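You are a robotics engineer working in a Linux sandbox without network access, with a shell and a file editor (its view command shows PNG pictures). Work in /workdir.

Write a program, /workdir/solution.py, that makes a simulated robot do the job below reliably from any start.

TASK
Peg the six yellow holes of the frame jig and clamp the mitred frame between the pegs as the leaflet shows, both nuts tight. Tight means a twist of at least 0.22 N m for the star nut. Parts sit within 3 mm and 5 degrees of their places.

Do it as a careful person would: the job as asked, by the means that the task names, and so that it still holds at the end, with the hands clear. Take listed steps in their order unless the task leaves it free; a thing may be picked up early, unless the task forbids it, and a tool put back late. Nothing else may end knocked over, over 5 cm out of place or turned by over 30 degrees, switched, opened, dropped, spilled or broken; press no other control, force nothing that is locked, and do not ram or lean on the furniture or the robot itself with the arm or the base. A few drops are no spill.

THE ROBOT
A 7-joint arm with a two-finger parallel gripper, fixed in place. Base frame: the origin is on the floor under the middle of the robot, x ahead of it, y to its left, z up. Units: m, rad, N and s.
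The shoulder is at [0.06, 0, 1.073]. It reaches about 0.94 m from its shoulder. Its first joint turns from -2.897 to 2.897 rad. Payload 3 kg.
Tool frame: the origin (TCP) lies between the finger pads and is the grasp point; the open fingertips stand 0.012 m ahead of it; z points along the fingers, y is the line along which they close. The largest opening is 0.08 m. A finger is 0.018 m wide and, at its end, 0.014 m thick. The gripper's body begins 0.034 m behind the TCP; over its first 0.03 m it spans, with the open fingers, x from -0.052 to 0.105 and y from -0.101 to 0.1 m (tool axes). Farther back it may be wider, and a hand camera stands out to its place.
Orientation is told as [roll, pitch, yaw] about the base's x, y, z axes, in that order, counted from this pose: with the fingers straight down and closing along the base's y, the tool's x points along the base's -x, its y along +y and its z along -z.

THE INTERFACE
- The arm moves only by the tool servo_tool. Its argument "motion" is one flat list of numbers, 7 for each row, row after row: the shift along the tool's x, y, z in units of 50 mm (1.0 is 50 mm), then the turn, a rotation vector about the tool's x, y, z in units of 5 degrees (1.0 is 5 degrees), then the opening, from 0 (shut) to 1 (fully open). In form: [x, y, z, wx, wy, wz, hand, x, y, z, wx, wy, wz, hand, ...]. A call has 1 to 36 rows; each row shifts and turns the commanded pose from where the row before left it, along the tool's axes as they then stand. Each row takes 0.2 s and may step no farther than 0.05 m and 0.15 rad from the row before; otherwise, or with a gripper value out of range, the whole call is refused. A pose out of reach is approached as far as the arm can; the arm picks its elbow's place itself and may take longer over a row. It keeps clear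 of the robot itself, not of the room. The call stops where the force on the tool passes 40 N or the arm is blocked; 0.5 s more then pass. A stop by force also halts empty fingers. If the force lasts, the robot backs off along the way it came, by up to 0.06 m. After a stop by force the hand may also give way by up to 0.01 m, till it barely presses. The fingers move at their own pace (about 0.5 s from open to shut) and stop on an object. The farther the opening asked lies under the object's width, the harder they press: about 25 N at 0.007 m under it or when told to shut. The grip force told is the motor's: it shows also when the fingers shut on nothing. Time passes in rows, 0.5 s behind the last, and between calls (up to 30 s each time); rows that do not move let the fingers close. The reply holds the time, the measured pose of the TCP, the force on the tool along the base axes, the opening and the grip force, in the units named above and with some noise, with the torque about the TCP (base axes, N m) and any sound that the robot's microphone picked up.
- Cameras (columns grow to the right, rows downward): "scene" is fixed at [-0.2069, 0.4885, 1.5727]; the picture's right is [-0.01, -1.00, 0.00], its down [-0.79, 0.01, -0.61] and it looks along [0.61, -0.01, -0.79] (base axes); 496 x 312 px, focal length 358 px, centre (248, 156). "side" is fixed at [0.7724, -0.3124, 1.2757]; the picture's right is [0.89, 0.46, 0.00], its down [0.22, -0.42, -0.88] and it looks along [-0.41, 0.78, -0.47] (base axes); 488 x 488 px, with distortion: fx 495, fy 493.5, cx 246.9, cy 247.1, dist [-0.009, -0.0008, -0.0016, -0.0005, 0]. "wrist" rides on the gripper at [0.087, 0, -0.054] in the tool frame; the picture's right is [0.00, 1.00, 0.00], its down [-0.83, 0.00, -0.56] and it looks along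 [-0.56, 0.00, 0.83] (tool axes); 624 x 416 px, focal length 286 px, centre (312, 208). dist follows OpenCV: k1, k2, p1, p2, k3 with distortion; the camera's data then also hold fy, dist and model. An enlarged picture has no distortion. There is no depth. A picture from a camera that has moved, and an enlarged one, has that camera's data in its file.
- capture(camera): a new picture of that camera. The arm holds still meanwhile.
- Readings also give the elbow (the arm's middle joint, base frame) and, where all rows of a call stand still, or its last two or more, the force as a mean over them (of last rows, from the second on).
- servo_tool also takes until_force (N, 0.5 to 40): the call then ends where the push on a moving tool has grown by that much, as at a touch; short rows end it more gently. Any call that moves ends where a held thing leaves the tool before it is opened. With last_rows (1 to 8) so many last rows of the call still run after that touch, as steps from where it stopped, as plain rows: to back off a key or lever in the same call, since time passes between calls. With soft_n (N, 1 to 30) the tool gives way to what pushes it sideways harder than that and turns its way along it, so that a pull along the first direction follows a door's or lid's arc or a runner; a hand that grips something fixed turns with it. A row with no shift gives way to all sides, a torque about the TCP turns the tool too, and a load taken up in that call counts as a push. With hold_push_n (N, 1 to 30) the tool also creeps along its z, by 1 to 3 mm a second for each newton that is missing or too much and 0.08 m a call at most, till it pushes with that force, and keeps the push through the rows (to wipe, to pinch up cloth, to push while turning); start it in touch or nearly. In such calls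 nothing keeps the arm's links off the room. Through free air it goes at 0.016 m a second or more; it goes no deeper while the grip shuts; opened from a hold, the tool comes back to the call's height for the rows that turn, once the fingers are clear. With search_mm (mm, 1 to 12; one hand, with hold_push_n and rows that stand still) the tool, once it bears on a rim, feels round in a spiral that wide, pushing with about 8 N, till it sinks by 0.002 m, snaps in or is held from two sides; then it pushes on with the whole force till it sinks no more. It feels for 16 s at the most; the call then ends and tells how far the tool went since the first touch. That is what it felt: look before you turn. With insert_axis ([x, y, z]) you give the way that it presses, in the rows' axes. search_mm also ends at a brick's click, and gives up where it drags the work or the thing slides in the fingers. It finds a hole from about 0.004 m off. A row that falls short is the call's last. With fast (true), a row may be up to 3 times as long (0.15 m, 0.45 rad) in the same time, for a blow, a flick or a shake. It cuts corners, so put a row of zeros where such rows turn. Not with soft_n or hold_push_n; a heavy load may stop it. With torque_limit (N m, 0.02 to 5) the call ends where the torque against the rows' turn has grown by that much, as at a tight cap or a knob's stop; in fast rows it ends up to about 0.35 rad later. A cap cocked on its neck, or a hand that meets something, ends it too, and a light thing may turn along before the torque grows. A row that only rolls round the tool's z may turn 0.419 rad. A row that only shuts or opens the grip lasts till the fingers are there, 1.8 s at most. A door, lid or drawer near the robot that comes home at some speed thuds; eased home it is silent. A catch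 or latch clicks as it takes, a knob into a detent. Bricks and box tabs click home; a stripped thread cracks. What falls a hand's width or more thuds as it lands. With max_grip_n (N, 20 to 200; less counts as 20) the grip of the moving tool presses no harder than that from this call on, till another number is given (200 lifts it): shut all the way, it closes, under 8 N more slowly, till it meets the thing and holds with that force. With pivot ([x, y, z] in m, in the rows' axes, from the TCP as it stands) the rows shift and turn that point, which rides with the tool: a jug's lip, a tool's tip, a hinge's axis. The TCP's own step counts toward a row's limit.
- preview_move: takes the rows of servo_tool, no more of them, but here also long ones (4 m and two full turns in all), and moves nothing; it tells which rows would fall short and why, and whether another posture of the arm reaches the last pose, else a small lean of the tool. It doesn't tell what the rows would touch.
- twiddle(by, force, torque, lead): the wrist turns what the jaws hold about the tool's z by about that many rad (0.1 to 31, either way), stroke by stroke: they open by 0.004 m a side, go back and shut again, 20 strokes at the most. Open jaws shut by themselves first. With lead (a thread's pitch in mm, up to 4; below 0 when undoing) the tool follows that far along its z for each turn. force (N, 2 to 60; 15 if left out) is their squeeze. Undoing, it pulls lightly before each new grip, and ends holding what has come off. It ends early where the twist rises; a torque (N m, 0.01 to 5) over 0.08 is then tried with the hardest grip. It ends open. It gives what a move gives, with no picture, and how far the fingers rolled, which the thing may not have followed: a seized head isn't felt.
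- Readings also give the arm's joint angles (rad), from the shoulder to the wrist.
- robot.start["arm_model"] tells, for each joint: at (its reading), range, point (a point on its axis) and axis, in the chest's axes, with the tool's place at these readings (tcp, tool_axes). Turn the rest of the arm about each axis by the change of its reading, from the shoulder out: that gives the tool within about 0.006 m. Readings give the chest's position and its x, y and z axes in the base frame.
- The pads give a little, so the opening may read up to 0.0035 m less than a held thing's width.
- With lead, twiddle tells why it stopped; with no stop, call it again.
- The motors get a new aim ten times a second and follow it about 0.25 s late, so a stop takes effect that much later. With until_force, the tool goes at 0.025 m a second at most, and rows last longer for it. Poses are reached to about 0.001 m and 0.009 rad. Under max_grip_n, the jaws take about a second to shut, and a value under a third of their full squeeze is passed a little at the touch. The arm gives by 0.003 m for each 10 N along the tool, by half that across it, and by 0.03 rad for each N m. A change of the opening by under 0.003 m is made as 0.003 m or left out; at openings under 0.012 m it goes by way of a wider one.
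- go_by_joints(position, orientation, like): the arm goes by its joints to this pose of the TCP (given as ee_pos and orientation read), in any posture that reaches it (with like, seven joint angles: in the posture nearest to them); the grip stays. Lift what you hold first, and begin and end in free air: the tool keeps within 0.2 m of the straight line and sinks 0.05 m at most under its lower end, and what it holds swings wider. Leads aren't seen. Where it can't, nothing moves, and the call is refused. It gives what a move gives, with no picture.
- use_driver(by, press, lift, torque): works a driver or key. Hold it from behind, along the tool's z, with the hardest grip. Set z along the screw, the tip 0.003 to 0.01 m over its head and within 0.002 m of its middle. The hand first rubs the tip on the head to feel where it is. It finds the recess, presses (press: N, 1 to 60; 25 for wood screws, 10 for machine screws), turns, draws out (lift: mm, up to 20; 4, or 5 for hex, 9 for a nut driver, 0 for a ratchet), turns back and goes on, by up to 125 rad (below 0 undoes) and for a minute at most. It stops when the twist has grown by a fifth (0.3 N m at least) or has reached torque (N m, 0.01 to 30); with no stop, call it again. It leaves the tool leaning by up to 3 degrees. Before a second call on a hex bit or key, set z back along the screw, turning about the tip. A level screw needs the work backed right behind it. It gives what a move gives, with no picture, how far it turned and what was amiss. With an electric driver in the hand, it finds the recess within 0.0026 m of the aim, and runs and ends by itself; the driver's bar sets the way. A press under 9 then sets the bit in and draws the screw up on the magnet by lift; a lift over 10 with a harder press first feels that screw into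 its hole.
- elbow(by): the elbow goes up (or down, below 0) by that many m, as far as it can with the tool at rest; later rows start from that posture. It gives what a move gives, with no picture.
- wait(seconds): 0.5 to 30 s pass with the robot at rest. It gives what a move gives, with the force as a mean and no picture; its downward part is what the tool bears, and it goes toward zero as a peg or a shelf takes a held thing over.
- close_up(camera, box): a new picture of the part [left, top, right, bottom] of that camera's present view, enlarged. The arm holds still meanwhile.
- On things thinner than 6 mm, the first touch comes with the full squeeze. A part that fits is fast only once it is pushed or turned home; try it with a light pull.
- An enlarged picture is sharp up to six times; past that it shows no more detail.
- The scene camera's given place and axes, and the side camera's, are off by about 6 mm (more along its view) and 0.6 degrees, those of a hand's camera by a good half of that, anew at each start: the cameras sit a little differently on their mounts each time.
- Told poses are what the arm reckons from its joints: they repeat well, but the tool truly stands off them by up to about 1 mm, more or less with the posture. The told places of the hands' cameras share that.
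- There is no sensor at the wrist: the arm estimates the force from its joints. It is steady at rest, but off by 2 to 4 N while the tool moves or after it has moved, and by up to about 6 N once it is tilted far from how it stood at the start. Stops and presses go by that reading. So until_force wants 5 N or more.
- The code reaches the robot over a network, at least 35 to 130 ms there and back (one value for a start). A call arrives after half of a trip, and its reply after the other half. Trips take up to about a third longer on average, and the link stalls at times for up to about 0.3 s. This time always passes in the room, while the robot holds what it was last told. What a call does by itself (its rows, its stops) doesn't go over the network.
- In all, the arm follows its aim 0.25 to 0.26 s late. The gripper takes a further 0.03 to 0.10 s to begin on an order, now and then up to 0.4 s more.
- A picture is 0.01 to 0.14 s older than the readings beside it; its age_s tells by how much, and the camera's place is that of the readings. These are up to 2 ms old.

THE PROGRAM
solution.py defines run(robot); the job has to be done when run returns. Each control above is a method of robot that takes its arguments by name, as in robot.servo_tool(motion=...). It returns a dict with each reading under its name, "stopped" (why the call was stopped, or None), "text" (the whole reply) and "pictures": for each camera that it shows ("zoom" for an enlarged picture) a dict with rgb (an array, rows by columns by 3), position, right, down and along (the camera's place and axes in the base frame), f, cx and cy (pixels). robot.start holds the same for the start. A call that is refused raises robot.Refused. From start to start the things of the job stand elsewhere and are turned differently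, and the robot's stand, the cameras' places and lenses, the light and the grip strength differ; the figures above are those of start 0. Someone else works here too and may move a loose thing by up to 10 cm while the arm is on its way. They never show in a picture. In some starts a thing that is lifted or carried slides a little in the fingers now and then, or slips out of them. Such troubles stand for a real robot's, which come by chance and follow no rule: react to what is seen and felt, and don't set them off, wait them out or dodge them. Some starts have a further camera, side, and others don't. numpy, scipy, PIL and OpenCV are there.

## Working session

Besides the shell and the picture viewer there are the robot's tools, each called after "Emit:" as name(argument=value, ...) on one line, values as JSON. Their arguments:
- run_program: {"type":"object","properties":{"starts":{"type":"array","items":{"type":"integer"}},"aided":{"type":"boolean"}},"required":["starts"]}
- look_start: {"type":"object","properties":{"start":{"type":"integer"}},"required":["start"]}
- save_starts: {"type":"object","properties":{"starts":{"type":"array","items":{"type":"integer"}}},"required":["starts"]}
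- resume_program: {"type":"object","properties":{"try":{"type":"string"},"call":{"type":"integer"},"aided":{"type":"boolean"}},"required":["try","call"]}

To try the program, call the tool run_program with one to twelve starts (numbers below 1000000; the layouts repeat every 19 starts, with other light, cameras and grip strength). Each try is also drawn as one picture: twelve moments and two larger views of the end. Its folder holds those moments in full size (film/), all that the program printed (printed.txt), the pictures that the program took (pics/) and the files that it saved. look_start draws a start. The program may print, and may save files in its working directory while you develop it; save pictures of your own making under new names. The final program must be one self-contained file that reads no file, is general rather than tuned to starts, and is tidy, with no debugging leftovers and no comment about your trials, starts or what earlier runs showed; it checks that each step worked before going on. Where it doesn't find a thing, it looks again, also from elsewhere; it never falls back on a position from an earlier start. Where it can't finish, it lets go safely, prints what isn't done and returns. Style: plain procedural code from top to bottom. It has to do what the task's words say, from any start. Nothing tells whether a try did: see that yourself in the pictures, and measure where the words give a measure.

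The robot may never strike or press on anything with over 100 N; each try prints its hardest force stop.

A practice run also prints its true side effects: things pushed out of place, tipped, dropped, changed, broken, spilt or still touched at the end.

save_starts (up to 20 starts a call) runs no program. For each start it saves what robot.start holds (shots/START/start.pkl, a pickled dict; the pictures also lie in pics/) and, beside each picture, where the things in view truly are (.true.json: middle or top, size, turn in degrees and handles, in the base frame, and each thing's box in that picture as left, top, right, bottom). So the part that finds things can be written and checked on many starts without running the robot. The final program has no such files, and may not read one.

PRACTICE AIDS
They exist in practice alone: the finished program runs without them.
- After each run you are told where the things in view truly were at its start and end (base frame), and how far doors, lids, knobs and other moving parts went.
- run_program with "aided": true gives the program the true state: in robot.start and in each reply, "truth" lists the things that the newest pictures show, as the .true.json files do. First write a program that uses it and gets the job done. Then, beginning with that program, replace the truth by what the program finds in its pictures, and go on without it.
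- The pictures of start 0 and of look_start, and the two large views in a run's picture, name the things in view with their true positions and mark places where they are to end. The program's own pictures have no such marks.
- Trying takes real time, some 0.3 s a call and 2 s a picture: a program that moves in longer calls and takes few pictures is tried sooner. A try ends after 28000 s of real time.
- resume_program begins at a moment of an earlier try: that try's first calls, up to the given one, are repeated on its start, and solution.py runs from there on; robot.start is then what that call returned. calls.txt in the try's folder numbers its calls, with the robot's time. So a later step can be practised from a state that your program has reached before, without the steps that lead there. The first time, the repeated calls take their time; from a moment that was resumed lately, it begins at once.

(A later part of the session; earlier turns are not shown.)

```bash
cd /workdir; cat src/a_head.py src/b_geom.py src/c_move.py src/d_cam.py
```

```text
"""Peg the frame jig, lay the mitred frame between the pegs and clamp it with two bridges.

Lengths are in metres. A pose is [x, y, z, roll, pitch, yaw] of the TCP in the base frame.
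"""
import contextlib
import heapq
import itertools
import math

import cv2
import numpy as np
from scipy import ndimage
from scipy.spatial.transform import Rotation

# The jig, in its own frame: origin in the middle of the plate's top, x along its long side.
PLATE_HALF = np.array([0.125, 0.100])
PLATE_HEIGHT = 0.040
YELLOW_HOLES = np.array([[-0.05, 0.075], [0.05, 0.075], [-0.1, 0.025],
                         [0.1, -0.025], [-0.05, -0.075], [0.05, -0.075]])
PLAIN_HOLES = np.array([[x, y] for x in (-0.1, -0.05, 0.0, 0.05, 0.1)
                        for y in (-0.075, -0.025, 0.025, 0.075)
                        if np.abs(YELLOW_HOLES - [x, y]).sum(1).min() > 0.01])
RING_RADIUS = 0.0165
HOLE_RADIUS = 0.0083
STUDS = np.array([[-0.04, 0.0], [0.04, 0.0]])
STUD_HEIGHT = 0.0496
RACK_FLOOR = 0.006
RACK_HEIGHT = 0.024
LEAFLET_SLOPE = 2.0
LOW_THINGS = 0.028

# The map of the bench, in the jig's frame.
MAP_LOW = np.array([-0.56, -0.32])
MAP_HIGH = np.array([0.56, 0.40])
PART_RANGE = 0.5
CELL = 0.002
FINE_CELL = 0.001

# The hand.
FINGERS_DOWN = np.diag([-1.0, 1.0, -1.0])
CAMERA_PLACE = np.array([0.0867, 0.0, -0.0531])
CAMERA_ALONG = np.array([-0.5623, 0.0, 0.8269])
FULL_OPENING = 0.08
REACH_MARGIN = 0.011
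TURN_MARGIN = 0.2
ELBOW_LEAN = 0.19
WOUND_UP = 1.3
HOVER = 0.05
RELEASE_PLAY = 0.006
DRAG_OPENING = 0.03

# How each kind of part is held: the TCP's depth under its top, and how far off its middle and how
# slanted a grip may be when the part goes to its seat.
GRIP_DEPTH = {"peg": 0.013, "long tube": 0.003, "short tube": 0.001, "bridge": 0.001, "nut": 0.006}
SEATING_SHIFT = {"peg": 0, "long tube": 0.021, "short tube": 0.025, "bridge": 0.021, "nut": 0}
SEATING_PITCH = {"peg": 0.4, "long tube": 0.4, "short tube": 0.25, "bridge": 0.55, "nut": 0}

ROUND = ("peg", "nut")
PITCHES = (0, -0.12, 0.12, -0.25, 0.25, -0.4, 0.4, 0.55, 0.7, 0.8, 0.9)
LOWEST_PITCH = -0.42
ROLLS = np.linspace(0, 1.25, 6)
STAND_RADIUS = 0.31

# Forces, and the nuts' thread.
TOUCH = 8
PRESS = 9
SETTLE = 13
NUT_TWIST = 0.4
THREAD_PITCH_MM = 1.25
THREAD_RUN = 0.0076
LEAST_ROLL = 22

# The survey: places in the jig's frame, with the camera's distance, its turn and its greatest pitch.
SURVEY = [(0, 0, 0.30, 0, 0.35), (0.22, -0.06, 0.36, 0, 0.35), (0.36, 0, 0.38, 0, 0.35), (0.25, 0.15, 0.34, 0, 0.05),
          (0, 0.15, 0.34, 0, 0.05), (-0.28, 0.15, 0.34, 0, 0.05), (-0.39, 0, 0.38, 0, 0.35),
          (-0.25, -0.06, 0.36, 0, 0.35), (-0.05, 0, 0.30, -1.3, 0.15), (0.05, 0, 0.30, 1.5, 0.15)]

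# Merits of a sighting: of a part on the bench, and of one that may lie anywhere.
SURE = 0.85
LIKELY = 0.69
CLEAR = 0.74
FAINT = 0.42

# So many steps may pass without another part being seated.
PATIENCE = 14

arm = {}
world = {}


class Trouble(Exception):
    """A step that did not work."""


# ---------------------------------------------------------------- geometry

def wrap(angle, period=2 * math.pi):
    return (angle + period / 2) % period - period / 2


def turned(vector):
    return cv2.Rodrigues(np.array(vector, float))[0]


def frame(position, rotation=np.eye(3)):
    matrix = np.eye(4)
    matrix[:3, :3] = rotation
    matrix[:3, 3] = position
    return matrix


def level_frame(x, y, z, yaw):
    return frame([x, y, z], turned([0, 0, yaw]))


def nudge(step):
    return frame(step[:3], turned(step[3:]))


def inverse(matrix):
    return frame(-matrix[:3, :3].T @ matrix[:3, 3], matrix[:3, :3].T)


def apply(matrix, points):
    return np.asarray(points) @ matrix[:3, :3].T + matrix[:3, 3]


def heading(matrix):
    return math.atan2(matrix[1, 0], matrix[0, 0])


def tool_frame(pose):
    return frame(pose[:3], turned([0, 0, pose[5]]) @ turned([0, pose[4], 0]) @ turned([pose[3], 0, 0]) @ FINGERS_DOWN)


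def tool_pose(matrix, near_yaw=None):
    """The pose of a tool frame, its yaw unwrapped to the middle of the wrist's range or to near_yaw."""
    axes = matrix[:3, :3] @ FINGERS_DOWN
    pose = np.array([*matrix[:3, 3], math.atan2(axes[2, 1], axes[2, 2]), -math.asin(np.clip(axes[2, 0], -1, 1)), heading(axes)])
    if near_yaw is None:
        near_yaw = azimuth(pose) - np.mean(arm["roll_range"])
    pose[5] = near_yaw + wrap(pose[5] - near_yaw)
    return pose


def at_height(pose, z):
    return np.array([pose[0], pose[1], z, *pose[3:]])


def raised(pose, by):
    return at_height(pose, pose[2] + by)


def azimuth(point):
    return math.atan2(point[1] - arm["shoulder"][1], point[0] - arm["shoulder"][0])


def unit(vectors):
    return vectors / np.maximum(np.linalg.norm(vectors, axis=-1, keepdims=True), 1e-12)


# ---------------------------------------------------------------- moving the arm

def meet_robot(robot):
    start = robot.start
    model = start["arm_model"]
    points = np.array(model["point"])
    tcp, tool_z = np.array(model["tcp"]), np.array(model["tool_axes"])[2]
    wrist_to_tcp = tcp - points[5]
    arm.clear()
    world.clear()
    world.update(knocks=[], doubts=[], checked=None)
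    arm.update(
        robot=robot, hand=start["opening"], held=None, mount=np.eye(4), roll_range=model["range"][6],
        shoulder=np.array(start["chest position"]) + points[0] @ np.array(start["chest axes"]),
        stretch=np.linalg.norm(points[3] - points[1]) + np.linalg.norm(points[5] - points[3]),
        hand_length=wrist_to_tcp @ tool_z, wrist_offset=np.linalg.norm(np.cross(wrist_to_tcp, tool_z)))
    note(start)
    arm["aim"] = arm["pose"].copy()


def note(reply):
    pose = np.r_[reply["ee_pos"], reply["orientation"]]
    about = azimuth(pose) - reply["joint angles"][6]
    pose[5] = about + wrap(pose[5] - about)
    arm.update(reply=reply, pose=pose, opening=reply["opening"])
    return reply


def spare_reach(pose):
    """How much farther the arm could stretch at this pose."""
    tool_z = tool_frame(pose)[:3, 2]
    wrist = pose[:3] - arm["hand_length"] * tool_z - arm["shoulder"]
    along = wrist @ tool_z
    return arm["stretch"] - math.hypot(along, math.sqrt(wrist @ wrist - along ** 2) - arm["wrist_offset"])


def spare_roll(pose):
    """How far the last joint would stand from its nearer limit at this pose."""
    joint = azimuth(pose) - pose[5]
    return min(joint - arm["roll_range"][0], arm["roll_range"][1] - joint)


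def reachable(pose):
    return spare_reach(pose) > REACH_MARGIN and spare_roll(pose) > TURN_MARGIN


def rows_between(start, goal, step):
    count = max(1, math.ceil(max(np.linalg.norm(goal[:3] - start[:3]) / step,
                                 np.linalg.norm(goal[3:] - start[3:]) / 0.13)))
    frames = [tool_frame(start + (goal - start) * k / count) for k in range(count + 1)]
    rows = []
    for before, after in zip(frames, frames[1:]):
        change = inverse(before) @ after
        turn = np.degrees(Rotation.from_matrix(change[:3, :3]).as_rotvec())
        rows.append([*(change[:3, 3] / 0.05), *(turn / 5), arm["hand"] / FULL_OPENING])
    return rows


def move(*goals, hand=None, step=0.045, rest=0, pressing=False, **options):
    """Go through the poses in straight lines. Tells whether the last one was reached."""
    if hand is not None:
        arm["hand"] = float(np.clip(hand, 0, FULL_OPENING))
    path = [arm["aim"], *[np.array(goal, float) for goal in goals]]
    rows = [row for a, b in zip(path, path[1:]) for row in rows_between(a, b, step)]
    rows += [[0] * 6 + [arm["hand"] / FULL_OPENING]] * rest
    for first in range(0, len(rows), 36):
        motion = [float(value) for row in rows[first:first + 36] for value in row]
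        reply = note(arm["robot"].servo_tool(motion=motion, **options))
        if reply["stopped"] or "out of reach" in reply["text"]:
            arm["aim"] = aim_after_stop(path)
            return False
    error = arm["pose"] - path[-1]
    astray = np.linalg.norm(error[:3]) > 0.004 or np.linalg.norm(error[3:]) > 0.03
    arm["aim"] = path[-1] + (0 if pressing else 1 if astray else 0.25) * error
    return pressing or not astray


def aim_after_stop(path):
    """After a stop the commanded pose lies on the way, beside the tool."""
    for start, goal in zip(path, path[1:]):
        way = goal - start
        share = (arm["pose"] - start)[:3] @ way[:3] / (way[:3] @ way[:3] + 1e-12)
        error = arm["pose"] - start - share * way
        if -0.1 < share < 1.1 and np.linalg.norm(error[:3]) < 0.003 and np.linalg.norm(error[3:]) < 0.02:
            return start + share * way
    return arm["pose"].copy()


def set_fingers(opening):
    move(hand=opening, rest=1, pressing=True)


# ---------------------------------------------------------------- pictures

def view_of(picture, on_hand):
    """A picture without distortion, with its camera as a frame (x right, y down, z along)."""
    rgb, f = np.ascontiguousarray(picture["rgb"]), float(picture["f"])
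    centre = np.array([picture["cx"], picture["cy"]], float) - 0.5
    if picture.get("dist") is not None and picture.get("model", "radial") == "radial":
        lens = np.array([[f, 0, centre[0]], [0, picture.get("fy", f), centre[1]], [0, 0, 1]])
        plain = np.array([[f, 0, centre[0]], [0, f, centre[1]], [0, 0, 1]])
        rgb = cv2.undistort(rgb, lens, np.array(picture["dist"], float), None, plain)
    axes = Rotation.from_matrix(np.array([picture[k] for k in ("right", "down", "along")]).T).as_matrix()
    told = frame(picture["position"], axes)
    return dict(rgb=rgb, f=f, centre=centre, told=told, on_hand=on_hand, opening=arm["opening"],
                camera=told @ arm["mount"] if on_hand else told, tool=tool_frame(arm["pose"]))


def capture(camera="wrist"):
    return view_of(arm["robot"].capture(camera=camera)["pictures"][camera], camera == "wrist")


def project(view, points):
    local = apply(inverse(view["camera"]), points)
    return local[..., :2] / np.maximum(local[..., 2:], 1e-3) * view["f"] + view["centre"]


def on_plane(view, pixels, z):
    """Where the rays through these pixels meet the level plane at height z."""
    pixels = np.asarray(pixels, float)
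    rays = np.concatenate([(pixels - view["centre"]) / view["f"], np.ones(pixels.shape[:-1] + (1,))], -1)
    rays = rays @ view["camera"][:3, :3].T
    origin = view["camera"][:3, 3]
    return origin + rays * (z - origin[2]) / np.minimum(rays[..., 2:], -1e-3)


def sample(image, pixels, outside=0):
    """Bilinear samples of an image at an array of pixels of any shape."""
    flat = np.clip(pixels.reshape(-1, 2), -1e4, 1e4).astype(np.float32)
    padded = np.concatenate([flat, np.zeros((-len(flat) % 512 + 512, 2), np.float32)]).reshape(-1, 512, 2)
    values = cv2.remap(image, padded, None, cv2.INTER_LINEAR, borderValue=(outside,) * 4)
    return values.reshape(-1, *image.shape[2:])[:len(flat)].reshape(pixels.shape[:-1] + image.shape[2:])


def viewpoint(target, distance, yaw, pitches):
    """The first reachable pose, by these pitches, from which the hand camera looks at the target."""
    for pitch in pitches:
        axes = tool_frame([0, 0, 0, 0, pitch, yaw])[:3, :3]
        pose = tool_pose(frame(target - axes @ (CAMERA_ALONG * distance + CAMERA_PLACE), axes))
        if reachable(pose):
            return pose
    return None


def yellowness(view):
    if "yellow" not in view:
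        rgb = view["rgb"].astype(np.float32)
        view["yellow"] = (np.minimum(rgb[..., 0], 1.25 * rgb[..., 1]) - rgb[..., 2]) / (rgb.max(2) + 25)
    return view["yellow"]


def ring_centres(view):
    """Pixels in the middle of yellow blobs that have a dark hole."""
    yellow = cv2.GaussianBlur(yellowness(view), (0, 0), 0.6)
    red = view["rgb"][..., 0].astype(np.float32)
    yellow = yellow * (view["rgb"][..., 1] > 0.62 * red)
    found = []
    for level in (0.55, 0.47, 0.4, 0.33, 0.26):
        outlines, tree = cv2.findContours((yellow > level).astype(np.uint8), cv2.RETR_CCOMP, cv2.CHAIN_APPROX_NONE)
        for outline, links in zip(outlines, tree[0] if outlines else []):
            if links[3] >= 0 or links[2] < 0 or not 12 <= len(outline) <= 400:
                continue
            centre, size, _ = cv2.fitEllipse(outline)
            oval = abs(cv2.contourArea(outline) / (math.pi / 4 * size[0] * size[1] + 1e-6) - 1) < 0.12
            middle = np.array([centre])
            if oval and sample(red, middle)[0] < 0.65 * sample(red, outline[:, 0]).mean() \
                    and all(np.hypot(*(middle[0] - other)) > 3 for other in found):
                found.append(middle[0])
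    return np.array(found).reshape(-1, 2)


def jig_from_rings(view):
    """The jig's frame from the pattern of its yellow rings, with the number of rings that agree."""
    eye = view["camera"][:3, 3]
    depth = eye[2] - (arm["shoulder"][2] - 0.3)
    spots = (on_plane(view, ring_centres(view), eye[2] - depth) - eye)[:, :2] @ [1, 1j]
    pattern = YELLOW_HOLES @ [1, 1j]
    best, best_score = (None, 0), 0
    for (a, b), (i, j) in itertools.product(itertools.combinations(spots[:40], 2),
                                            itertools.permutations(range(6), 2)):
        factor = (b - a) / (pattern[j] - pattern[i])
        if not 0.6 < abs(factor) < 1.6:
            continue
        misses = np.abs((a + (pattern - pattern[i]) * factor)[:, None] - spots)
        agree = misses.min(1) < 0.009
        score = agree.sum() - misses.min(1)[agree].sum() * 10
        if agree.sum() >= 4 and score > best_score:
            factor, middle = np.linalg.lstsq(np.c_[pattern[agree], np.ones(agree.sum())],
                                             spots[misses.argmin(1)[agree]], rcond=None)[0]
            origin = eye + np.array([middle.real, middle.imag, -depth]) / abs(factor)
            facing = azimuth(origin) - math.pi / 2
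            best = level_frame(*origin, facing + wrap(np.angle(factor) - facing, math.pi)), agree.sum()
            best_score = score
    return best
```

```bash
cd /workdir; cat src/h_plan.py src/h_stray.py
```

```text
# ---------------------------------------------------------------- room for the hand
# Heights on the map count from the top of the jig's plate.

def learn_rack():
    """The pegs' rack, as a bar under the row of pegs."""
    row = np.array([part["frame"][:3, 3] for part in world["parts"] if part["kind"] == "peg"])
    if len(row) >= 2:
        along = np.linalg.svd(row[:, :2] - row[:, :2].mean(0))[2][0]
        bar = level_frame(*row[:, :2].mean(0), world["jig"][2, 3] - PLATE_HEIGHT, math.atan2(along[1], along[0]))
        ends = apply(inverse(bar), row)[:, 0]
        world["rack"] = apply(bar, box_corners((ends.min() - 0.024, ends.max() + 0.024), (-0.02, 0.02), (0, RACK_HEIGHT)))


def learn_clutter(views):
    """The bench, the leaflets that lean back at its rear, and how high other things can stand at most.

    A thing can reach up to where some view sees the bare bench behind it.
    """
    grid, solids, states, kernel = cells(), known_solids() + rack_solids(), [], np.ones((3, 3), np.uint8)
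    for view in views:
        warmth, _, brightness = (tints(view) - world["wood"]).transpose(2, 0, 1)
        dark_wood = cv2.morphologyEx(((warmth > 0.1) & (brightness < -0.5)).astype(np.uint8), cv2.MORPH_OPEN, np.ones((11, 11)))
        odd = (colour_map(view, "grey") > 0.5) | (dark_wood > 0)
        states.append(np.where(covered(view, solids, 4), 2, odd * (1 - 0.1 * (brightness > 0.3))).astype(np.float32))

    def state_at(height):
        points = apply(world["jig"], grid + [0, 0, height - PLATE_HEIGHT])
        return np.min([sample(state, project(view, points), 2) for view, state in zip(views, states)], 0)

    def things(state, where):
        return cv2.morphologyEx(((state > 0.5) & (state < 1.01) & where).astype(np.uint8), cv2.MORPH_OPEN, kernel) > 0

    ground = state_at(0)
    wood = cv2.morphologyEx((ground < 0.3).astype(np.uint8), cv2.MORPH_OPEN, kernel, iterations=5)
    bench = fill(np.zeros_like(wood), np.argwhere(wood)[:, ::-1].astype(float))
    blobs, count = ndimage.label(things(ground, grid[..., 1] > PLATE_HALF[1]))
    leaflets, clutter = np.zeros((2, *ground.shape), np.float32)
    for blob in (blobs == label for label in range(1, count + 1)):
        if blob.sum() * CELL ** 2 > 0.006 and (ground[blob] < 0.95).mean() > 0.4:
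            leaflets = np.maximum(leaflets, np.minimum(np.maximum.accumulate(blob, axis=0).cumsum(0) * CELL * LEAFLET_SLOPE, 0.27))
    standing = things(ground, ((bench > 0) | (grid[..., 1] > 0)) & (leaflets == 0))
    for height in np.arange(0.01, 0.27, 0.01):
        clutter[standing] = height
        state = state_at(height)
        standing &= state > 0.5
        if height < LOW_THINGS:
            standing |= things(state, grown(np.uint8(leaflets > 0), 16) + grown(1 - bench, 6) == 0)
    world.update(bench=bench, leaflets=leaflets, clutter=clutter)


def height_maps(without=None):
    """Fine maps of what stands about.

    They hold the heights of known things with a narrow and a wide margin, those of the clutter's foot and top,
    and how far the bare ground reaches round each cell.
    """
    size = tuple(np.round((MAP_HIGH - MAP_LOW) / FINE_CELL).astype(int))
    known, clutter = [cv2.warpAffine(world[name].astype(np.float32), np.eye(2, 3) * CELL / FINE_CELL, size) - PLATE_HEIGHT
                      for name in ("leaflets", "clutter")]
    bench = cv2.resize(world["bench"], size, interpolation=cv2.INTER_NEAREST) > 0
    before_bench = (bench.cumsum(0) == 0) & bench.any(0)
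    known[before_bench] = clutter[before_bench] = -0.2
    solids = np.full_like(known, -1)
    for solid in sorted([*known_solids(without), *rack_solids()], key=lambda solid: solid[:, 2].max()):
        fill(solids, to_map(solid) * CELL / FINE_CELL, solid[:, 2].max() - world["jig"][2, 3])
    known, clutter = np.maximum(known, solids), grown(clutter, 3)
    bare = bench & (np.maximum(known, clutter) < 0.002 - PLATE_HEIGHT)
    return dict(narrow=grown(known, 1), wide=grown(known, 6), foot=np.minimum(clutter, LOW_THINGS - PLATE_HEIGHT), top=clutter,
                ground=cv2.distanceTransform(bare.astype(np.uint8), cv2.DIST_L2, 5) * FINE_CELL)


def map_cells(points):
    limit = np.round((MAP_HIGH - MAP_LOW) / FINE_CELL) - 1
    return tuple(np.clip(to_map(points) * CELL / FINE_CELL, 0, limit).round().astype(int).T[::-1])


def room_round(points, maps):
    return maps["ground"][map_cells(points)].min()


def gaps(points, maps):
    """How high the lowest of these points is over each of the maps."""
    under, heights = map_cells(points), points[:, 2] - world["jig"][2, 3]
    return {name: (heights - maps[name][under]).min() for name in ("narrow", "wide", "foot", "top")}


def hand_body():
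    shell = box_surface((-0.021, 0.021), (-0.102, 0.102), (-0.105, -0.034), 0.006)
    shell[:, 0] *= np.interp(shell[:, 2], [-0.075, -0.034], [1.55, 1])
    wrist = [circle(0.055, z, 24) for z in np.arange(-0.26, -0.1, 0.015)]
    return np.concatenate([shell, *wrist, box_surface((0.07, 0.105), (-0.02, 0.02), (-0.07, -0.036), 0.007),
                           box_surface((-0.052, 0.07), (-0.02, 0.02), (-0.09, -0.06), 0.008)])


HAND_BODY = hand_body()
FINGER = box_surface((-0.009, 0.009), (0, 0.014), (-0.034, 0.012), 0.0045)
FINGER[:, :2] *= np.c_[np.interp(FINGER[:, 2], [-0.022, -0.005], [1.17, 1]), np.interp(FINGER[:, 2], [-0.022, -0.005], [1.85, 1])]


def hand_points(opening):
    finger = FINGER + [0, opening / 2, 0]
    return np.concatenate([HAND_BODY, finger, finger * [1, -1, 1]])


def crowding(points, maps):
    """A cost for points of the hand or of its load being here; infinite where they would hit a known thing."""
    gap = gaps(points, maps)
    if gap["narrow"] < 0.0015:
        return math.inf
    return 0.7 * (gap["wide"] < 0) + 3 * (gap["foot"] < 0) + 0.4 * (gap["top"] < 0) + 25 * max(0, -gap["top"])


def pose_cost(tool, opening, maps):
    pose = tool_pose(tool)
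    if not (reachable(pose) and reachable(raised(pose, HOVER))):
        return math.inf
    knocks = sum(np.linalg.norm((pose - other)[:2]) < 0.012 and np.linalg.norm((pose - other)[3:]) < 0.25 for other in world["knocks"])
    strain = 0.3 * (spare_reach(pose) < 0.02) + 0.2 * (spare_roll(pose) < 0.4)
    return crowding(apply(tool, hand_points(opening)), maps) + strain + 2 * knocks


# ---------------------------------------------------------------- choosing grips
# A grip is the tool's frame in the frame of the part.

def seat_frames(kind):
    """The places of this kind of part in the jig's frame."""
    if kind == "peg":
        return [level_frame(x, y, 0.008, 0) for x, y in YELLOW_HOLES]
    if kind == "long tube":
        return [level_frame(0, -0.052, 0.01, 0), level_frame(0, 0.052, 0.01, math.pi)]
    if kind == "short tube":
        return [level_frame(0.077, 0, 0.01, math.pi / 2), level_frame(-0.077, 0, 0.01, -math.pi / 2)]
    return [level_frame(x, y, 0.028 if kind == "bridge" else 0.047, math.pi / 2) for x, y in STUDS]


def spins(kind):
    """The turns about its upright axis that leave a part looking the same."""
    count = {"peg": 24, "nut": 6, "bridge": 2}.get(kind, 1)
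    return [level_frame(0, 0, 0, 2 * math.pi * k / count) for k in range(count)]


def seated(kind):
    return [part for part in world["parts"] if part["kind"] == kind and part["seat"] is not None]


def free_seats(kind):
    return sorted(set(range(SHAPES[kind]["count"])) - {part["seat"] for part in seated(kind)})


def fingertip_drop(pitch):
    return 0.012 * math.cos(pitch) + 0.009 * abs(math.sin(pitch))


def upright(part):
    return part["frame"][2, 2] > 0.8


def footing(part):
    """The frame, in the part's own, from which it is gripped.

    Its z is that of the face that looks up; for a fallen round part it is level, with its x towards the part's top.
    """
    matrix = part["frame"]
    if part["kind"] not in ROUND:
        quarters = round(math.atan2(matrix[2, 1], matrix[2, 2]) / (math.pi / 2))
        return nudge([0, 0, 0, -quarters * math.pi / 2, 0, 0])
    if upright(part):
        return np.eye(4)
    along = matrix[:3, 2 if matrix[2, 2] > -0.95 else 0]
    return inverse(matrix) @ level_frame(*matrix[:3, 3], math.atan2(along[1], along[0]))


def grip_width(kind, grip):
    return np.ptp(SHAPES[kind]["points"] @ grip[:3, 1])


def grips(part):
    """All ways to hold a part, each with its cost and whether it serves to seat the part or to set it upright."""
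    kind, shape = part["kind"], SHAPES[part["kind"]]
    base = footing(part)
    heights = apply(inverse(base), shape["points"])[:, 2]
    steps = round(shape["span"] / 0.004)
    shifts, usual = np.arange(-steps, steps + 1) * 0.004, heights.max() - GRIP_DEPTH[kind]
    turns = spins(kind if kind in ROUND and abs(base[2, 2]) > 0.95 else "bridge")
    if kind == "nut" and part.get("astray") and len(turns) > 2:
        turns = spins("peg")
    if kind in ROUND and not upright(part):
        along = (shape["height"] / 2 - GRIP_DEPTH[kind]) * base[2, :3]
        shifts, usual = [along[0]], max(along[2], heights.max() - 0.026)
    depths = 1 if kind in ROUND and not (part.get("astray") and upright(part)) else 2
    for shift, turn, pitch, shallow in itertools.product(shifts, turns, PITCHES, range(depths)):
        height = max(heights.max() + 0.002 if shallow else usual, heights.min() + fingertip_drop(pitch) + 0.003)
        grip = base @ frame([shift, 0, height]) @ turn @ tool_frame([0, 0, 0, 0, pitch, 0])
        cost = (shift / 0.025) ** 2 + (pitch / 0.35) ** 2 + 0.1 * abs(pitch) + 0.9 * shallow
        if upright(part):
            end_unseen = apply(inverse(grip), shape["points"])[:, 0].max() > CAMERA_PLACE[0] + 0.01
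            serves = abs(shift) <= SEATING_SHIFT[kind] and abs(pitch) <= SEATING_PITCH[kind] and not (shallow and kind in ROUND)
            yield grip, cost + 0.5 * end_unseen, serves
        elif kind in ROUND:
            serves = pitch > 0.75 and (base @ turn)[2, 0] > -0.1
            yield grip, 2 - 2 * pitch if serves else 1 + abs(pitch), serves
        else:
            serves = -shift * turn[0, 0] > 0.034 and pitch <= 0
            yield grip, 50 * abs(abs(shift) - 0.044) + 2 * abs(pitch + 0.25) + shallow if serves else cost, serves


def seats_at_once(part):
    """Tells whether a part can go from where it lies to its seat in one grip."""
    return upright(part) or part["kind"] == "peg" and part["frame"][2, 2] > -0.3


def widest_opening(width, tool, maps):
    """The opening with which to come down round a part of this width, and the cost of that."""
    return min((pose_cost(tool, width + play, maps) + cost, width + play) for play, cost in ((0.016, 0), (0.010, 0.3), (0.005, 0.9)))[::-1]


def best_seat(kind, grip, maps):
    """The cost, the number and the frame (in the jig's) of the best free seat for a part that is held so."""
    options = []
    for seat in free_seats(kind)[:1 if kind == "peg" else None]:
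        for spin in spins(kind)[::2 if kind == "peg" else 1]:
            place = seat_frames(kind)[seat] @ spin
            tool = world["jig"] @ place @ grip
            swing = abs(tool_pose(tool)[5] - arm["aim"][5])
            options.append((pose_cost(tool, SHAPES[kind]["width"] + RELEASE_PLAY, maps) + 0.03 * swing, seat, place))
    return min(options, key=lambda option: option[0])


def best_grip(part, maps, serving):
    """The cost, the grip and the opening of the best way to pick a part up, if need be of those that serve."""
    best = math.inf, None, None
    for grip, cost, serves in sorted(grips(part), key=lambda option: option[1]):
        if cost >= best[0]:
            break
        if serves or not serving:
            tool = part["frame"] @ grip
            opening, extra = widest_opening(grip_width(part["kind"], grip), tool, maps)
            roll, _, yaw = tool_pose(tool)[3:]
            cost += extra + 3 * roll ** 2 + 0.03 * abs(yaw - arm["aim"][5])
            if serving and seats_at_once(part) and cost < best[0]:
                cost += best_seat(part["kind"], grip, maps)[0]
            if cost < best[0]:
                best = cost, grip, opening
    return best


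def rolling_frames(part, grip, maps):
    """The frames through which a long part is rolled from its side, with the held end out over the bench's edge.

    The last is the one in which it then lies flat. Gives None if there is no room.
    """
    kind, shift, options = part["kind"], grip[0, 3], []
    points, opening = SHAPES[kind]["points"], grip_width(kind, grip) + 0.02
    for x, slant, way, out in itertools.product(np.arange(-0.3, 0.31, 0.025), (0, 0.3, -0.3, 0.55, -0.55), (1, -1), (0.015, 0.021)):
        edge = MAP_LOW[1] + CELL * world["bench"][:, round((x - MAP_LOW[0]) / CELL)].argmax()
        level = world["jig"] @ level_frame(x, edge - out, 0, slant - math.copysign(math.pi / 2, shift)) @ frame([-shift, 0, 0])
        frames = [level @ resting_frame(kind, turned([way * roll, 0, 0]) @ lie_of(part)) for roll in (*ROLLS, math.pi / 2)]
        frames[-1] = right_way_up(frames[-1])
        footing = abs(shift) * math.cos(slant) - out
        if footing > 0.013 and spare_roll(tool_pose(frames[0] @ grip)) > 1.4:
            tools = [frames[0] @ grip, frames[3] @ grip, frames[-2] @ grip, frames[-2] @ grip @ frame([0, 0, -0.035])]
            hand = apply(tools[-1], HAND_BODY)
            over_stand = hand[np.linalg.norm(hand[:, :2], axis=1) < STAND_RADIUS, 2] < frames[0][2, 3] + 0.02
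            if not over_stand.any() and crowding(apply(frames[-1], points) + [0, 0, 0.003], maps) < 0.1:
                cost = max(pose_cost(tool, opening, maps) for tool in tools) - 30 * min(footing, 0.025)
                options.append((cost + 0.5 * np.linalg.norm((frames[0] - part["frame"])[:3, 3]), frames))
    options = [(cost + best_grip(dict(kind=kind, frame=frames[-1]), maps, True)[0], frames)
               for cost, frames in sorted(options, key=lambda option: option[0])[:10] if cost < 3]
    return min(options, key=lambda option: option[0], default=(0, None))[1]


def right_way_up(matrix):
    """The upright frame of a long part that lies flat; upside down it looks the same."""
    return matrix if matrix[2, 2] > -0.5 else matrix @ nudge([0, 0, 0, 0, math.pi, 0])


def lie_of(part):
    """How a part is to be turned to rest on the bench with the same side up as now."""
    return footing(part)[:3, :3].T


def resting_spots(kind, rest, maps, near):
    """Frames on the bare bench for a part, the roomy ones first and of these the nearest."""
    options = []
    for x, y in itertools.product(np.arange(-0.4, 0.41, 0.025), np.arange(-0.2, 0.21, 0.025)):
        if room_round(apply(world["jig"], [[x, y, 0]]), maps) > 0.02:
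            for yaw in np.arange(8) * math.pi / 4:
                matrix = world["jig"] @ level_frame(x, y, 0, yaw) @ rest
                room = room_round(apply(matrix, SHAPES[kind]["points"]), maps)
                if room > 0.01:
                    options.append((np.linalg.norm(matrix[:2, 3] - near[:2]) - 12 * min(room, 0.035), matrix))
    return [matrix for _, matrix in sorted(options, key=lambda option: option[0])]


def drag_way(part, tool, maps, arrived):
    """The shifts, step by step, by which the tool can slide a part to where it has arrived, or None."""
    body = apply(part["frame"], SHAPES[part["kind"]]["points"])
    axes = turned([0, 0, heading(part["frame"])])[:, :2] * 0.01
    queue, done = [(0, [(0, 0)], room_round(body, maps))], {(0, 0)}
    while queue:
        cost, way, room = heapq.heappop(queue)
        if len(way) > 2 and room > 0.008 and all(arrived(frame(axes @ cell) @ part["frame"]) for cell in way[-2:]):
            return [axes @ cell for cell in way]
        for step in itertools.product((-1, 0, 1), repeat=2):
            cell = way[-1][0] + step[0], way[-1][1] + step[1]
            if cell not in done and math.hypot(*cell) < 35:
                done.add(cell)
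                new_room = room_round(body + axes @ cell, maps)
                if new_room >= min(room, 0.005):
                    extra = pose_cost(frame(axes @ cell) @ tool, DRAG_OPENING, maps) + 0.02 / (new_room + 0.002)
                    if extra < math.inf:
                        heapq.heappush(queue, (cost + math.hypot(*step) * (1 + extra), way + [cell], new_room))
    return None


def best_drag(part, maps):
    """The tool's frames for sliding a long part by its top to where it can be gripped, or None."""
    kind = part["kind"]
    top = level_frame(*part["frame"][:2, 3], top_of(kind, part["frame"])[:, 2].max(), heading(part["frame"]))
    presses = [top @ tool_frame([0, 0, fingertip_drop(pitch), 0, pitch, yaw])
               for pitch in (0, 0.3, -0.2, 0.5) for yaw in (math.pi / 2, -math.pi / 2)]
    presses = [tool for tool in presses if pose_cost(tool, DRAG_OPENING, maps) < 3]
    plain = sorted(grips(part), key=lambda option: option[1])
    for choice, limit in (([grip for grip, _, fit in plain if fit][:12], 0.5), ([grip for grip, _, _ in plain[::7]], 1.1)):
        for tool in presses[:3] if choice else []:
            way = drag_way(part, tool, maps, lambda matrix: any(
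                pose_cost(matrix @ grip, SHAPES[kind]["width"] + 0.016, maps) < limit for grip in choice))
            if way:
                return [frame(shift) @ tool for shift in way]
    return None


# ---------------------------------------------------------------- finding a part that has fallen on other things

def edge_nearness(view):
    """For each of twelve directions, how near each pixel is to an edge that runs that way."""
    if "nearness" not in view:
        image = cv2.GaussianBlur(edge_image(view), (0, 0), 0.9)
        light = image[..., :1] + 0.02
        across, down = [np.int16(cv2.Sobel(image, -1, *order) / light * 500) for order in ((1, 0), (0, 1))]
        edges = cv2.Canny(across, down, 160, 320, L2gradient=True) > 0
        angle = np.angle(((down - 1j * across) ** 2).sum(2)) / 2
        hidden, maps = covered(view, []) > 0, []
        for direction in np.arange(12) * math.pi / 12:
            distance = cv2.distanceTransform(np.uint8(~edges | (np.abs(wrap(angle - direction, math.pi)) > 0.3)), cv2.DIST_L2, 3)
            maps.append(np.where(hidden, 0.4, np.exp(-(distance / 3) ** 2)))
        view["nearness"] = np.array(maps, np.float32)
    return view["nearness"]


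def edge_match(view, kind, rotation, places):
    """How well the edges of a part so turned would lie on those in the view, at each of these places."""
    matrix = frame(places.mean(0), rotation)
    edges = edges_of(kind)(view, matrix)
    edges = edges[np.linspace(0, len(edges) - 1, 30).astype(int)]
    ways = project(view, apply(matrix, edges[:, :3] + 1e-4 * edges[:, 3:6])) - project(view, apply(matrix, edges[:, :3]))
    directions = np.round(np.angle(ways @ [1, 1j]) * 12 / math.pi).astype(int) % 12
    local = np.float32(apply(inverse(view["camera"]), places))[:, None] + np.float32(edges[:, :3] @ rotation.T @ view["camera"][:3, :3])
    nearness = edge_nearness(view)
    columns, rows = [np.clip(local[..., k] / local[..., 2] * view["f"] + view["centre"][k] + 0.5, 0, size - 1).astype(int)
                     for k, size in enumerate(nearness.shape[:0:-1])]
    return nearness[directions, rows, columns].mean(1)


def ground_map(without=None):
    """The heights of the known things on which a part can come to rest, with the plate's holes."""
    heights = np.full(np.round((MAP_HIGH - MAP_LOW) / FINE_CELL).astype(int)[::-1], -PLATE_HEIGHT, np.float32)
    solids = [*known_solids(without), *rack_solids()]
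    holes = [apply(world["jig"], circle(HOLE_RADIUS, -0.02, 16, hole)) for hole in np.r_[PLAIN_HOLES, YELLOW_HOLES]]
    for solid in [solids[0], *holes, *sorted(solids[1:], key=lambda solid: solid[:, 2].max())]:
        fill(heights, to_map(solid) * CELL / FINE_CELL, solid[:, 2].max() - world["jig"][2, 3])
    return cv2.erode(heights, cv2.getStructuringElement(cv2.MORPH_ELLIPSE, (5, 5)))


def fallen_poses(kind, point):
    """The ways in which a part can rest round a point: rotations, each with the places where it can be turned so."""
    steps = np.arange(-120, 121, 3)
    row, column = [int(index[0]) + 220 for index in map_cells(point[None])]
    ground = np.pad(ground_map(), 220, "edge")
    level = np.dstack(np.meshgrid(column + steps - 220, row + steps - 220)) * FINE_CELL + MAP_LOW
    points = SHAPES[kind]["points"]
    points = points[np.unique(np.round(points / [0.007 if kind in ROUND else 0.01, 0.008, 0.008]), axis=0, return_index=True)[1]]

    def resting(rotation):
        return np.max([ground[row + round(y / FINE_CELL) - 120:, column + round(x / FINE_CELL) - 120:][:241:3, :241:3] - z
                       for x, y, z in points @ rotation.T], 0)

    def places(heights, where):
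        return apply(world["jig"], np.dstack([level, heights])[where])

    if kind in ROUND:
        for tilt in np.radians(np.arange(0, 181, 15)):
            for yaw in np.linspace(0, 2 * math.pi, max(1, round(20 * math.sin(tilt))), endpoint=False):
                rotation = turned([0, 0, yaw]) @ turned([0, tilt, 0])
                heights = resting(rotation)
                yield world["jig"][:3, :3] @ rotation, places(heights, heights < 0.07)
        return
    for yaw in np.radians(np.arange(0, 180, 4)):
        rotations = [turned([0, 0, yaw]) @ turned([0, tilt, 0]) for tilt in np.radians(np.arange(-55, 56, 5))]
        heights = np.array([resting(rotation) for rotation in rotations])
        for rotation, height, lowest in zip(rotations, heights, heights < heights.min(0) + 0.001):
            for quarters in range(2 if kind == "bridge" else 4) if lowest.any() else ():
                yield world["jig"][:3, :3] @ rotation @ turned([quarters * math.pi / 2, 0, 0]), places(height, lowest)


def squared(kind, matrix):
    """The frame of a long part without its roll, which the pictures tell badly and the closing fingers take out."""
    face = matrix @ footing(dict(kind=kind, frame=matrix)) @ frame([0, 0, SHAPES[kind]["height"] / 2])
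    return right_way_up(face @ nudge([0, 0, 0, -math.atan2(face[2, 1], face[2, 2]), 0, 0]) @ inverse(face) @ matrix)


def judge_fallen(views, kind, guess, ground):
    """Fit a part that may lie any way. Gives how well the views and its resting bear it out, from 0 to 1, and its frame."""
    def over_ground(points):
        return points[:, 2] - world["jig"][2, 3] - ground[map_cells(points)]

    def in_sight(view, points):
        way = view["camera"][:3, 3] - points
        steps = points + way / way[:, 2:] * np.arange(0.004, 0.09, 0.004)[:, None, None]
        return (over_ground(steps.reshape(-1, 3)) > 0).reshape(-1, len(points)).all(0)

    about, spread = guess, [0.005] * 3 + [0.2, 0.2, 1e-6 if kind == "peg" else 0.2]
    if len(views) == 1:
        about, spread = frame(guess[:3, 3]), [0.002, 0.002, 0.0001, 1e-6, 1e-6, 1e-6]
    matrix, support, samples = fit_part(views, kind, guess, about, spread, (6, 3, 2), in_sight=in_sight)
    if kind not in ROUND:
        support = (2 * support + fit_part(views, kind, matrix, matrix, [1e-6] * 6, (2,), lengthwise=0, in_sight=in_sight)[1]) / 3
    heights = over_ground(apply(matrix, SHAPES[kind]["points"]))
    afloat, buried = np.clip(40 * (heights.min() - 0.002), 0, 0.15), (heights < -0.004).mean() > 0.5
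    return support * min(1, samples / 50) - afloat - buried, matrix if kind in ROUND else squared(kind, matrix)


def fallen_sighting(views, kind, point):
    """The merit and the frame of the likeliest way in which a missing part of this kind rests near a point."""
    guesses, tried, ground, found = [], [], ground_map(), []
    for rotation, places in fallen_poses(kind, point):
        scores = np.zeros(len(places))
        for view, keep in zip(views, (1500, 300, 60, 20, 8)):
            scores = scores + edge_match(view, kind, rotation, places)
            best = np.argsort(-scores)[:keep]
            scores, places = scores[best], places[best]
        guesses += [(score, frame(place, rotation)) for score, place in zip(scores[:8], places)]
    for _, guess in sorted(guesses, key=lambda entry: -entry[0]):
        if len(tried) < 25 and all(displacement(kind, guess, other) > 0.008 for other in tried):
            tried.append(guess)
    seats = [world["jig"] @ seat_frames(kind)[seat] for seat in free_seats(kind)]
    if kind == "bridge":
        seats = [seat @ level_frame(0, 0, 0, turn) for seat in seats for turn in np.arange(-0.6, 0.61, 0.1)]
    for guess in tried + [frame([0, 0, THREAD_RUN * (kind == "nut")]) @ seat for seat in seats]:
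        merit, matrix = judge_fallen(views, kind, guess, ground)
        doubts = sum(np.linalg.norm(place - matrix[:3, 3]) < 0.015 for place in world["doubts"])
        found.append((merit - 0.06 * doubts, matrix))
    return max(found, key=lambda entry: entry[0])
```

```bash
cd /workdir; cat src/i_look.py
```

```text
# ---------------------------------------------------------------- going about the bench

def forget(part):
    world["parts"] = [other for other in world["parts"] if other is not part]


def give_up_on(part):
    """Forget a part that was not as it seemed, and trust later sightings at its place less."""
    world["doubts"].append(part["frame"][:3, 3])
    forget(part)


def check_hold():
    part = arm["held"]
    if part and arm["opening"] < grip_width(part["kind"], part["grip"]) - 0.008:
        arm["held"] = None
        forget(part)
        raise Trouble(f"the {part['kind']} slipped out of the fingers")


def go(*goals, **options):
    """A move that must not meet anything."""
    arrived = move(*goals, **options)
    if not arrived and not arm["reply"]["stopped"] and np.linalg.norm((arm["pose"] - goals[-1])[:3]) < 0.02:
        arrived = move(goals[-1], rest=1)
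    if not arrived:
        move(rest=2)
    check_hold()
    if not arrived:
        world["knocks"].append(np.array(goals[-1]))
        raise Trouble("the arm did not get through")


def way_cost(way, points, maps):
    cost = 0
    for start, goal in zip(way, way[1:]):
        count = math.ceil(max(np.linalg.norm((goal - start)[:3]) / 0.015, np.linalg.norm((goal - start)[3:]) / 0.12))
        for pose in np.linspace(start, goal, count + 1)[:-1]:
            gap = gaps(apply(tool_frame(pose), points), maps)
            cost += 60 * max(0, 0.014 - gap["wide"]) + 6 * max(0, 0.005 - gap["top"]) + (spare_reach(pose) < 0.004)
    return cost


def right_the_arm():
    """The elbow drifts sideways as the arm works, and the arm may then wind itself round the shoulder. Undo both."""
    robot, (_, lift, swivel, *_) = arm["robot"], arm["reply"]["joint angles"]
    if abs(math.sin(lift) * math.sin(swivel)) > ELBOW_LEAN:
        note(robot.elbow(by=0.2))
    if abs(arm["reply"]["joint angles"][2]) > WOUND_UP:
        place = apply(world["jig"], [0, -0.04, 0.22])
        pose = np.r_[place, 0, 0, azimuth(place)]
        move(at_height(arm["aim"], max(arm["aim"][2], place[2] - 0.05)), pose)
        note(robot.elbow(by=0.2))
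        with contextlib.suppress(robot.Refused):
            note(robot.go_by_joints(position=place.tolist(), orientation=pose[3:].tolist(),
                                    like=[azimuth(place), 0, 0, 2, 0, 1, 0]))
        arm["aim"] = arm["pose"].copy()
    check_hold()


def travel(goal, hand=None):
    """Go to a pose over what stands on the bench: as low as is safe, and drawn back from the leaflet if need be."""
    right_the_arm()
    start, maps, part = arm["aim"], height_maps(), arm["held"]
    points = hand_points(max(arm["opening"], hand or 0))
    if part:
        points = np.r_[points, apply(inverse(part["grip"]), SHAPES[part["kind"]]["points"] - [0, 0, 0.006])]
    best = math.inf, None
    for height, pull in itertools.product((0, 0.06, 0.075, 0.09, 0.105, 0.13, 0.17, 0.23), (0, 0.06, 0.14)):
        ends = [at_height(pose, max(pose[2], world["jig"][2, 3] + height)) for pose in (start, goal)]
        back = np.r_[-pull * world["jig"][:3, 1], 0, 0, 0]
        way = [ends[0], ends[0] + back, ends[1] + back, ends[1]] if pull else ends
        cost = 2 * (height + pull)
        if cost < best[0]:
            best = min(best, (cost + way_cost(way, points, maps), way), key=lambda option: option[0])
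    way = [*best[1], goal]
    corners = [pose for before, pose in zip([start, *way], way) if np.abs(pose - before).max() > 1e-4] or [goal]
    go(*np.repeat(corners, 2, axis=0), hand=hand)


# ---------------------------------------------------------------- looking about

def first_sight():
    """A rough frame of the jig: from the first pictures, or else from views round the robot."""
    views = [view_of(picture, camera == "wrist") for camera, picture in arm["robot"].start["pictures"].items()]
    start = arm["aim"].copy()
    for swing in (0, 0.45, 0.9, 0.2, -0.45, -0.9, None):
        jig, rings = max(map(jig_from_rings, views), key=lambda sight: sight[1])
        if rings >= 4:
            return jig
        if swing is not None:
            bearing = azimuth(start) + swing
            place = arm["shoulder"][:2] + 0.45 * np.array([math.cos(bearing), math.sin(bearing)])
            go(np.r_[place, start[2], 0, 0, bearing], rest=1)
            views = [capture(), capture("scene")]
    raise Trouble("the jig is nowhere to be seen")


def survey_views(jig, aside, carry):
    """Pictures of the jig and of the bench round it; aside turns each view by that angle."""
    views = []
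    for x, y, distance, turn, pitch in SURVEY:
        pose = viewpoint(apply(jig, [x, y, -0.03]), distance, heading(jig) + math.pi / 2 + turn + aside,
                         np.arange(pitch, -0.4, -0.1))
        if pose is not None:
            carry(pose, hand=FULL_OPENING)
            views.append(capture())
    return views


def survey():
    """Find the jig, the true seat of the hand camera, the parts, and what else stands about."""
    def straight(pose, hand):
        go(pose, hand=hand, rest=1)

    jig = first_sight()
    views = survey_views(jig, 0, straight)
    jig, arm["mount"] = calibrate(views, jig)
    for view in views:
        view["camera"] = view["told"] @ arm["mount"]
    world.update(jig=jig, parts=[])
    learn_wood(views)
    find_parts(views, 0.8, False)
    for aside, least in ((0.3, 0.77), (-0.3, 0.68)):
        if any(map(missing, SHAPES)):
            views = survey_views(jig, aside, straight)
            review(views, least, False)
    learn_rack()
    learn_clutter(views)


def confirm(part, views, within=0.02):
    """Bring the frame of a resting part up to date. Tells whether the views show it within this way of where it was."""
    if part["astray"]:
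        merit, matrix = judge_fallen(views, part["kind"], part["frame"], ground_map(part))
    else:
        merit, matrix = judge(views, part["kind"], part["frame"], known_solids(part), (8, 4, 2))
    there = merit > (FAINT if part["astray"] else LIKELY) and np.linalg.norm((matrix - part["frame"])[:3, 3]) < within
    if there:
        part["frame"] = matrix
    return there


def review(views, least=LIKELY, toppled=True):
    """Forget the loose parts that are not where they were, and find the missing ones."""
    for part in world["parts"]:
        near = views_of(views, part["frame"]) if part["seat"] is None else []
        if near and likeness(near, part["kind"], part["frame"], known_solids(part))[1] > 0.6 and not confirm(part, near):
            forget(part)
    find_parts(views, least, toppled)


def views_round(point, distance, count):
    """Pictures of a place from up to this many sides."""
    maps, options, views = height_maps(), [], []
    for turn in (0, 0.9, -0.9, 1.6, -1.6):
        pose = viewpoint(point, distance, azimuth(point) + turn, np.arange(0.35, -0.4, -0.1))
        if pose is not None:
            options.append((crowding(apply(tool_frame(raised(pose, -0.02)), hand_points(FULL_OPENING)), maps) + 0.1 * abs(turn), pose))
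    for cost, pose in sorted(options, key=lambda option: option[0])[:count]:
        if cost < 2:
            travel(pose, FULL_OPENING)
            views.append(capture())
    return views


def adopt(sighted, least):
    """Add to the known parts the best of these sightings that have this merit, as far as their kind is missing."""
    for merit, part in sorted(sighted, key=lambda entry: -entry[0]):
        if merit > least and missing(part["kind"]) and not any(
                np.linalg.norm((part["frame"] - other["frame"])[:3, 3]) < 0.012 for other in world["parts"]):
            world["parts"].append(part)


def look_for_fallen(point, sighted):
    """Look at a place from all sides for missing parts. Clear sightings are adopted, the others kept in the list."""
    views = views_round(np.r_[point[:2], world["jig"][2, 3] - 0.01], 0.27, 5) if any(map(missing, SHAPES)) else []
    for kind in filter(missing, SHAPES) if len(views) > 1 else ():
        merit, matrix = fallen_sighting(views, kind, point[:3])
        sighted.append((merit, dict(kind=kind, frame=matrix, seat=None, astray=True)))
        adopt(sighted, CLEAR)


def look_again(point):
    """Look over the bench near a point. While a part is missing, look on top of things too, and farther, and less strictly."""
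    views, sighted = views_round(np.r_[point[:2], world["jig"][2, 3] - 0.03], 0.3, 3), []
    review(views, SURE)
    look_for_fallen(point, sighted)
    find_parts(views, LIKELY, True)
    for aside, least, x in ((0, 0.8, 0), (-0.3, LIKELY, -0.2), (0.3, LIKELY, 0.2)):
        if any(map(missing, SHAPES)):
            review(survey_views(world["jig"], aside, travel), least)
            look_for_fallen(apply(world["jig"], [x, 0, 0]), sighted)
            adopt([entry for entry in sighted if entry[1]["kind"] in ROUND], 0.62)
    adopt(sighted, FAINT + 0.05)


def look_at_hold(part):
    """See how the part sits in the fingers. Gives the jig's frame as the same picture shows it."""
    view, kind = capture(), part["kind"]
    expected, tube = view["tool"] @ inverse(part["grip"]), kind.endswith("tube")

    def fit(start, spread, lengthwise=1.0):
        about = view["tool"] @ nudge(start)
        matrix, support, _ = fit_part([view], kind, about @ inverse(part["grip"]), about, spread, (7, 4, 2), (), lengthwise)
        ends = end_support([view], kind, matrix, ()) if tube else None
        return support if ends is None else (2 * support + ends) / 3, matrix

    def slid(x, z, pitch):
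        merit, matrix = fit([x, 0, z, 0, pitch, 0], [0.003, 0.0004, 0.003, 0.003, 0.05, 0.003])
        return merit - 3 * displacement(kind, matrix, expected), matrix

    merit, matrix = fit(np.zeros(6), [0.0012, 0.0004, 0.0008, 0.003, 0.01, 0.003], 0.005 if tube else 1)
    merit = slid(0, 0, 0)[0] if tube else merit
    if merit < 0.75:
        starts = itertools.product((0, -0.006, 0.006, -0.012, 0.012), (0, 0.006), (0, -0.12, 0.12, -0.25, 0.25))
        best, moved = max(itertools.starmap(slid, starts), key=lambda entry: entry[0])
        if best > max(merit + 0.08, 0.6):
            matrix = moved
    part["grip"] = inverse(matrix) @ view["tool"]
    return jig_in(view, solids_of(kind, matrix))


def jig_in(view, solids):
    """The jig's frame as one picture shows it; it differs a little with the arm's posture."""
    spread = [0.001] * 3 + [0.002] * 3
    jig, support, samples = fit_shape([view], world["jig"], jig_edges, spread, (5, 3, 2), known_solids()[2:] + solids)
    return jig if support * samples > 25 else world["jig"]


def displacement(kind, one, other):
    """How far the farthest point of a part lies from itself in two frames."""
    points = SHAPES[kind]["points"]
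    return np.linalg.norm(apply(one, points) - apply(other, points), axis=1).max()
```

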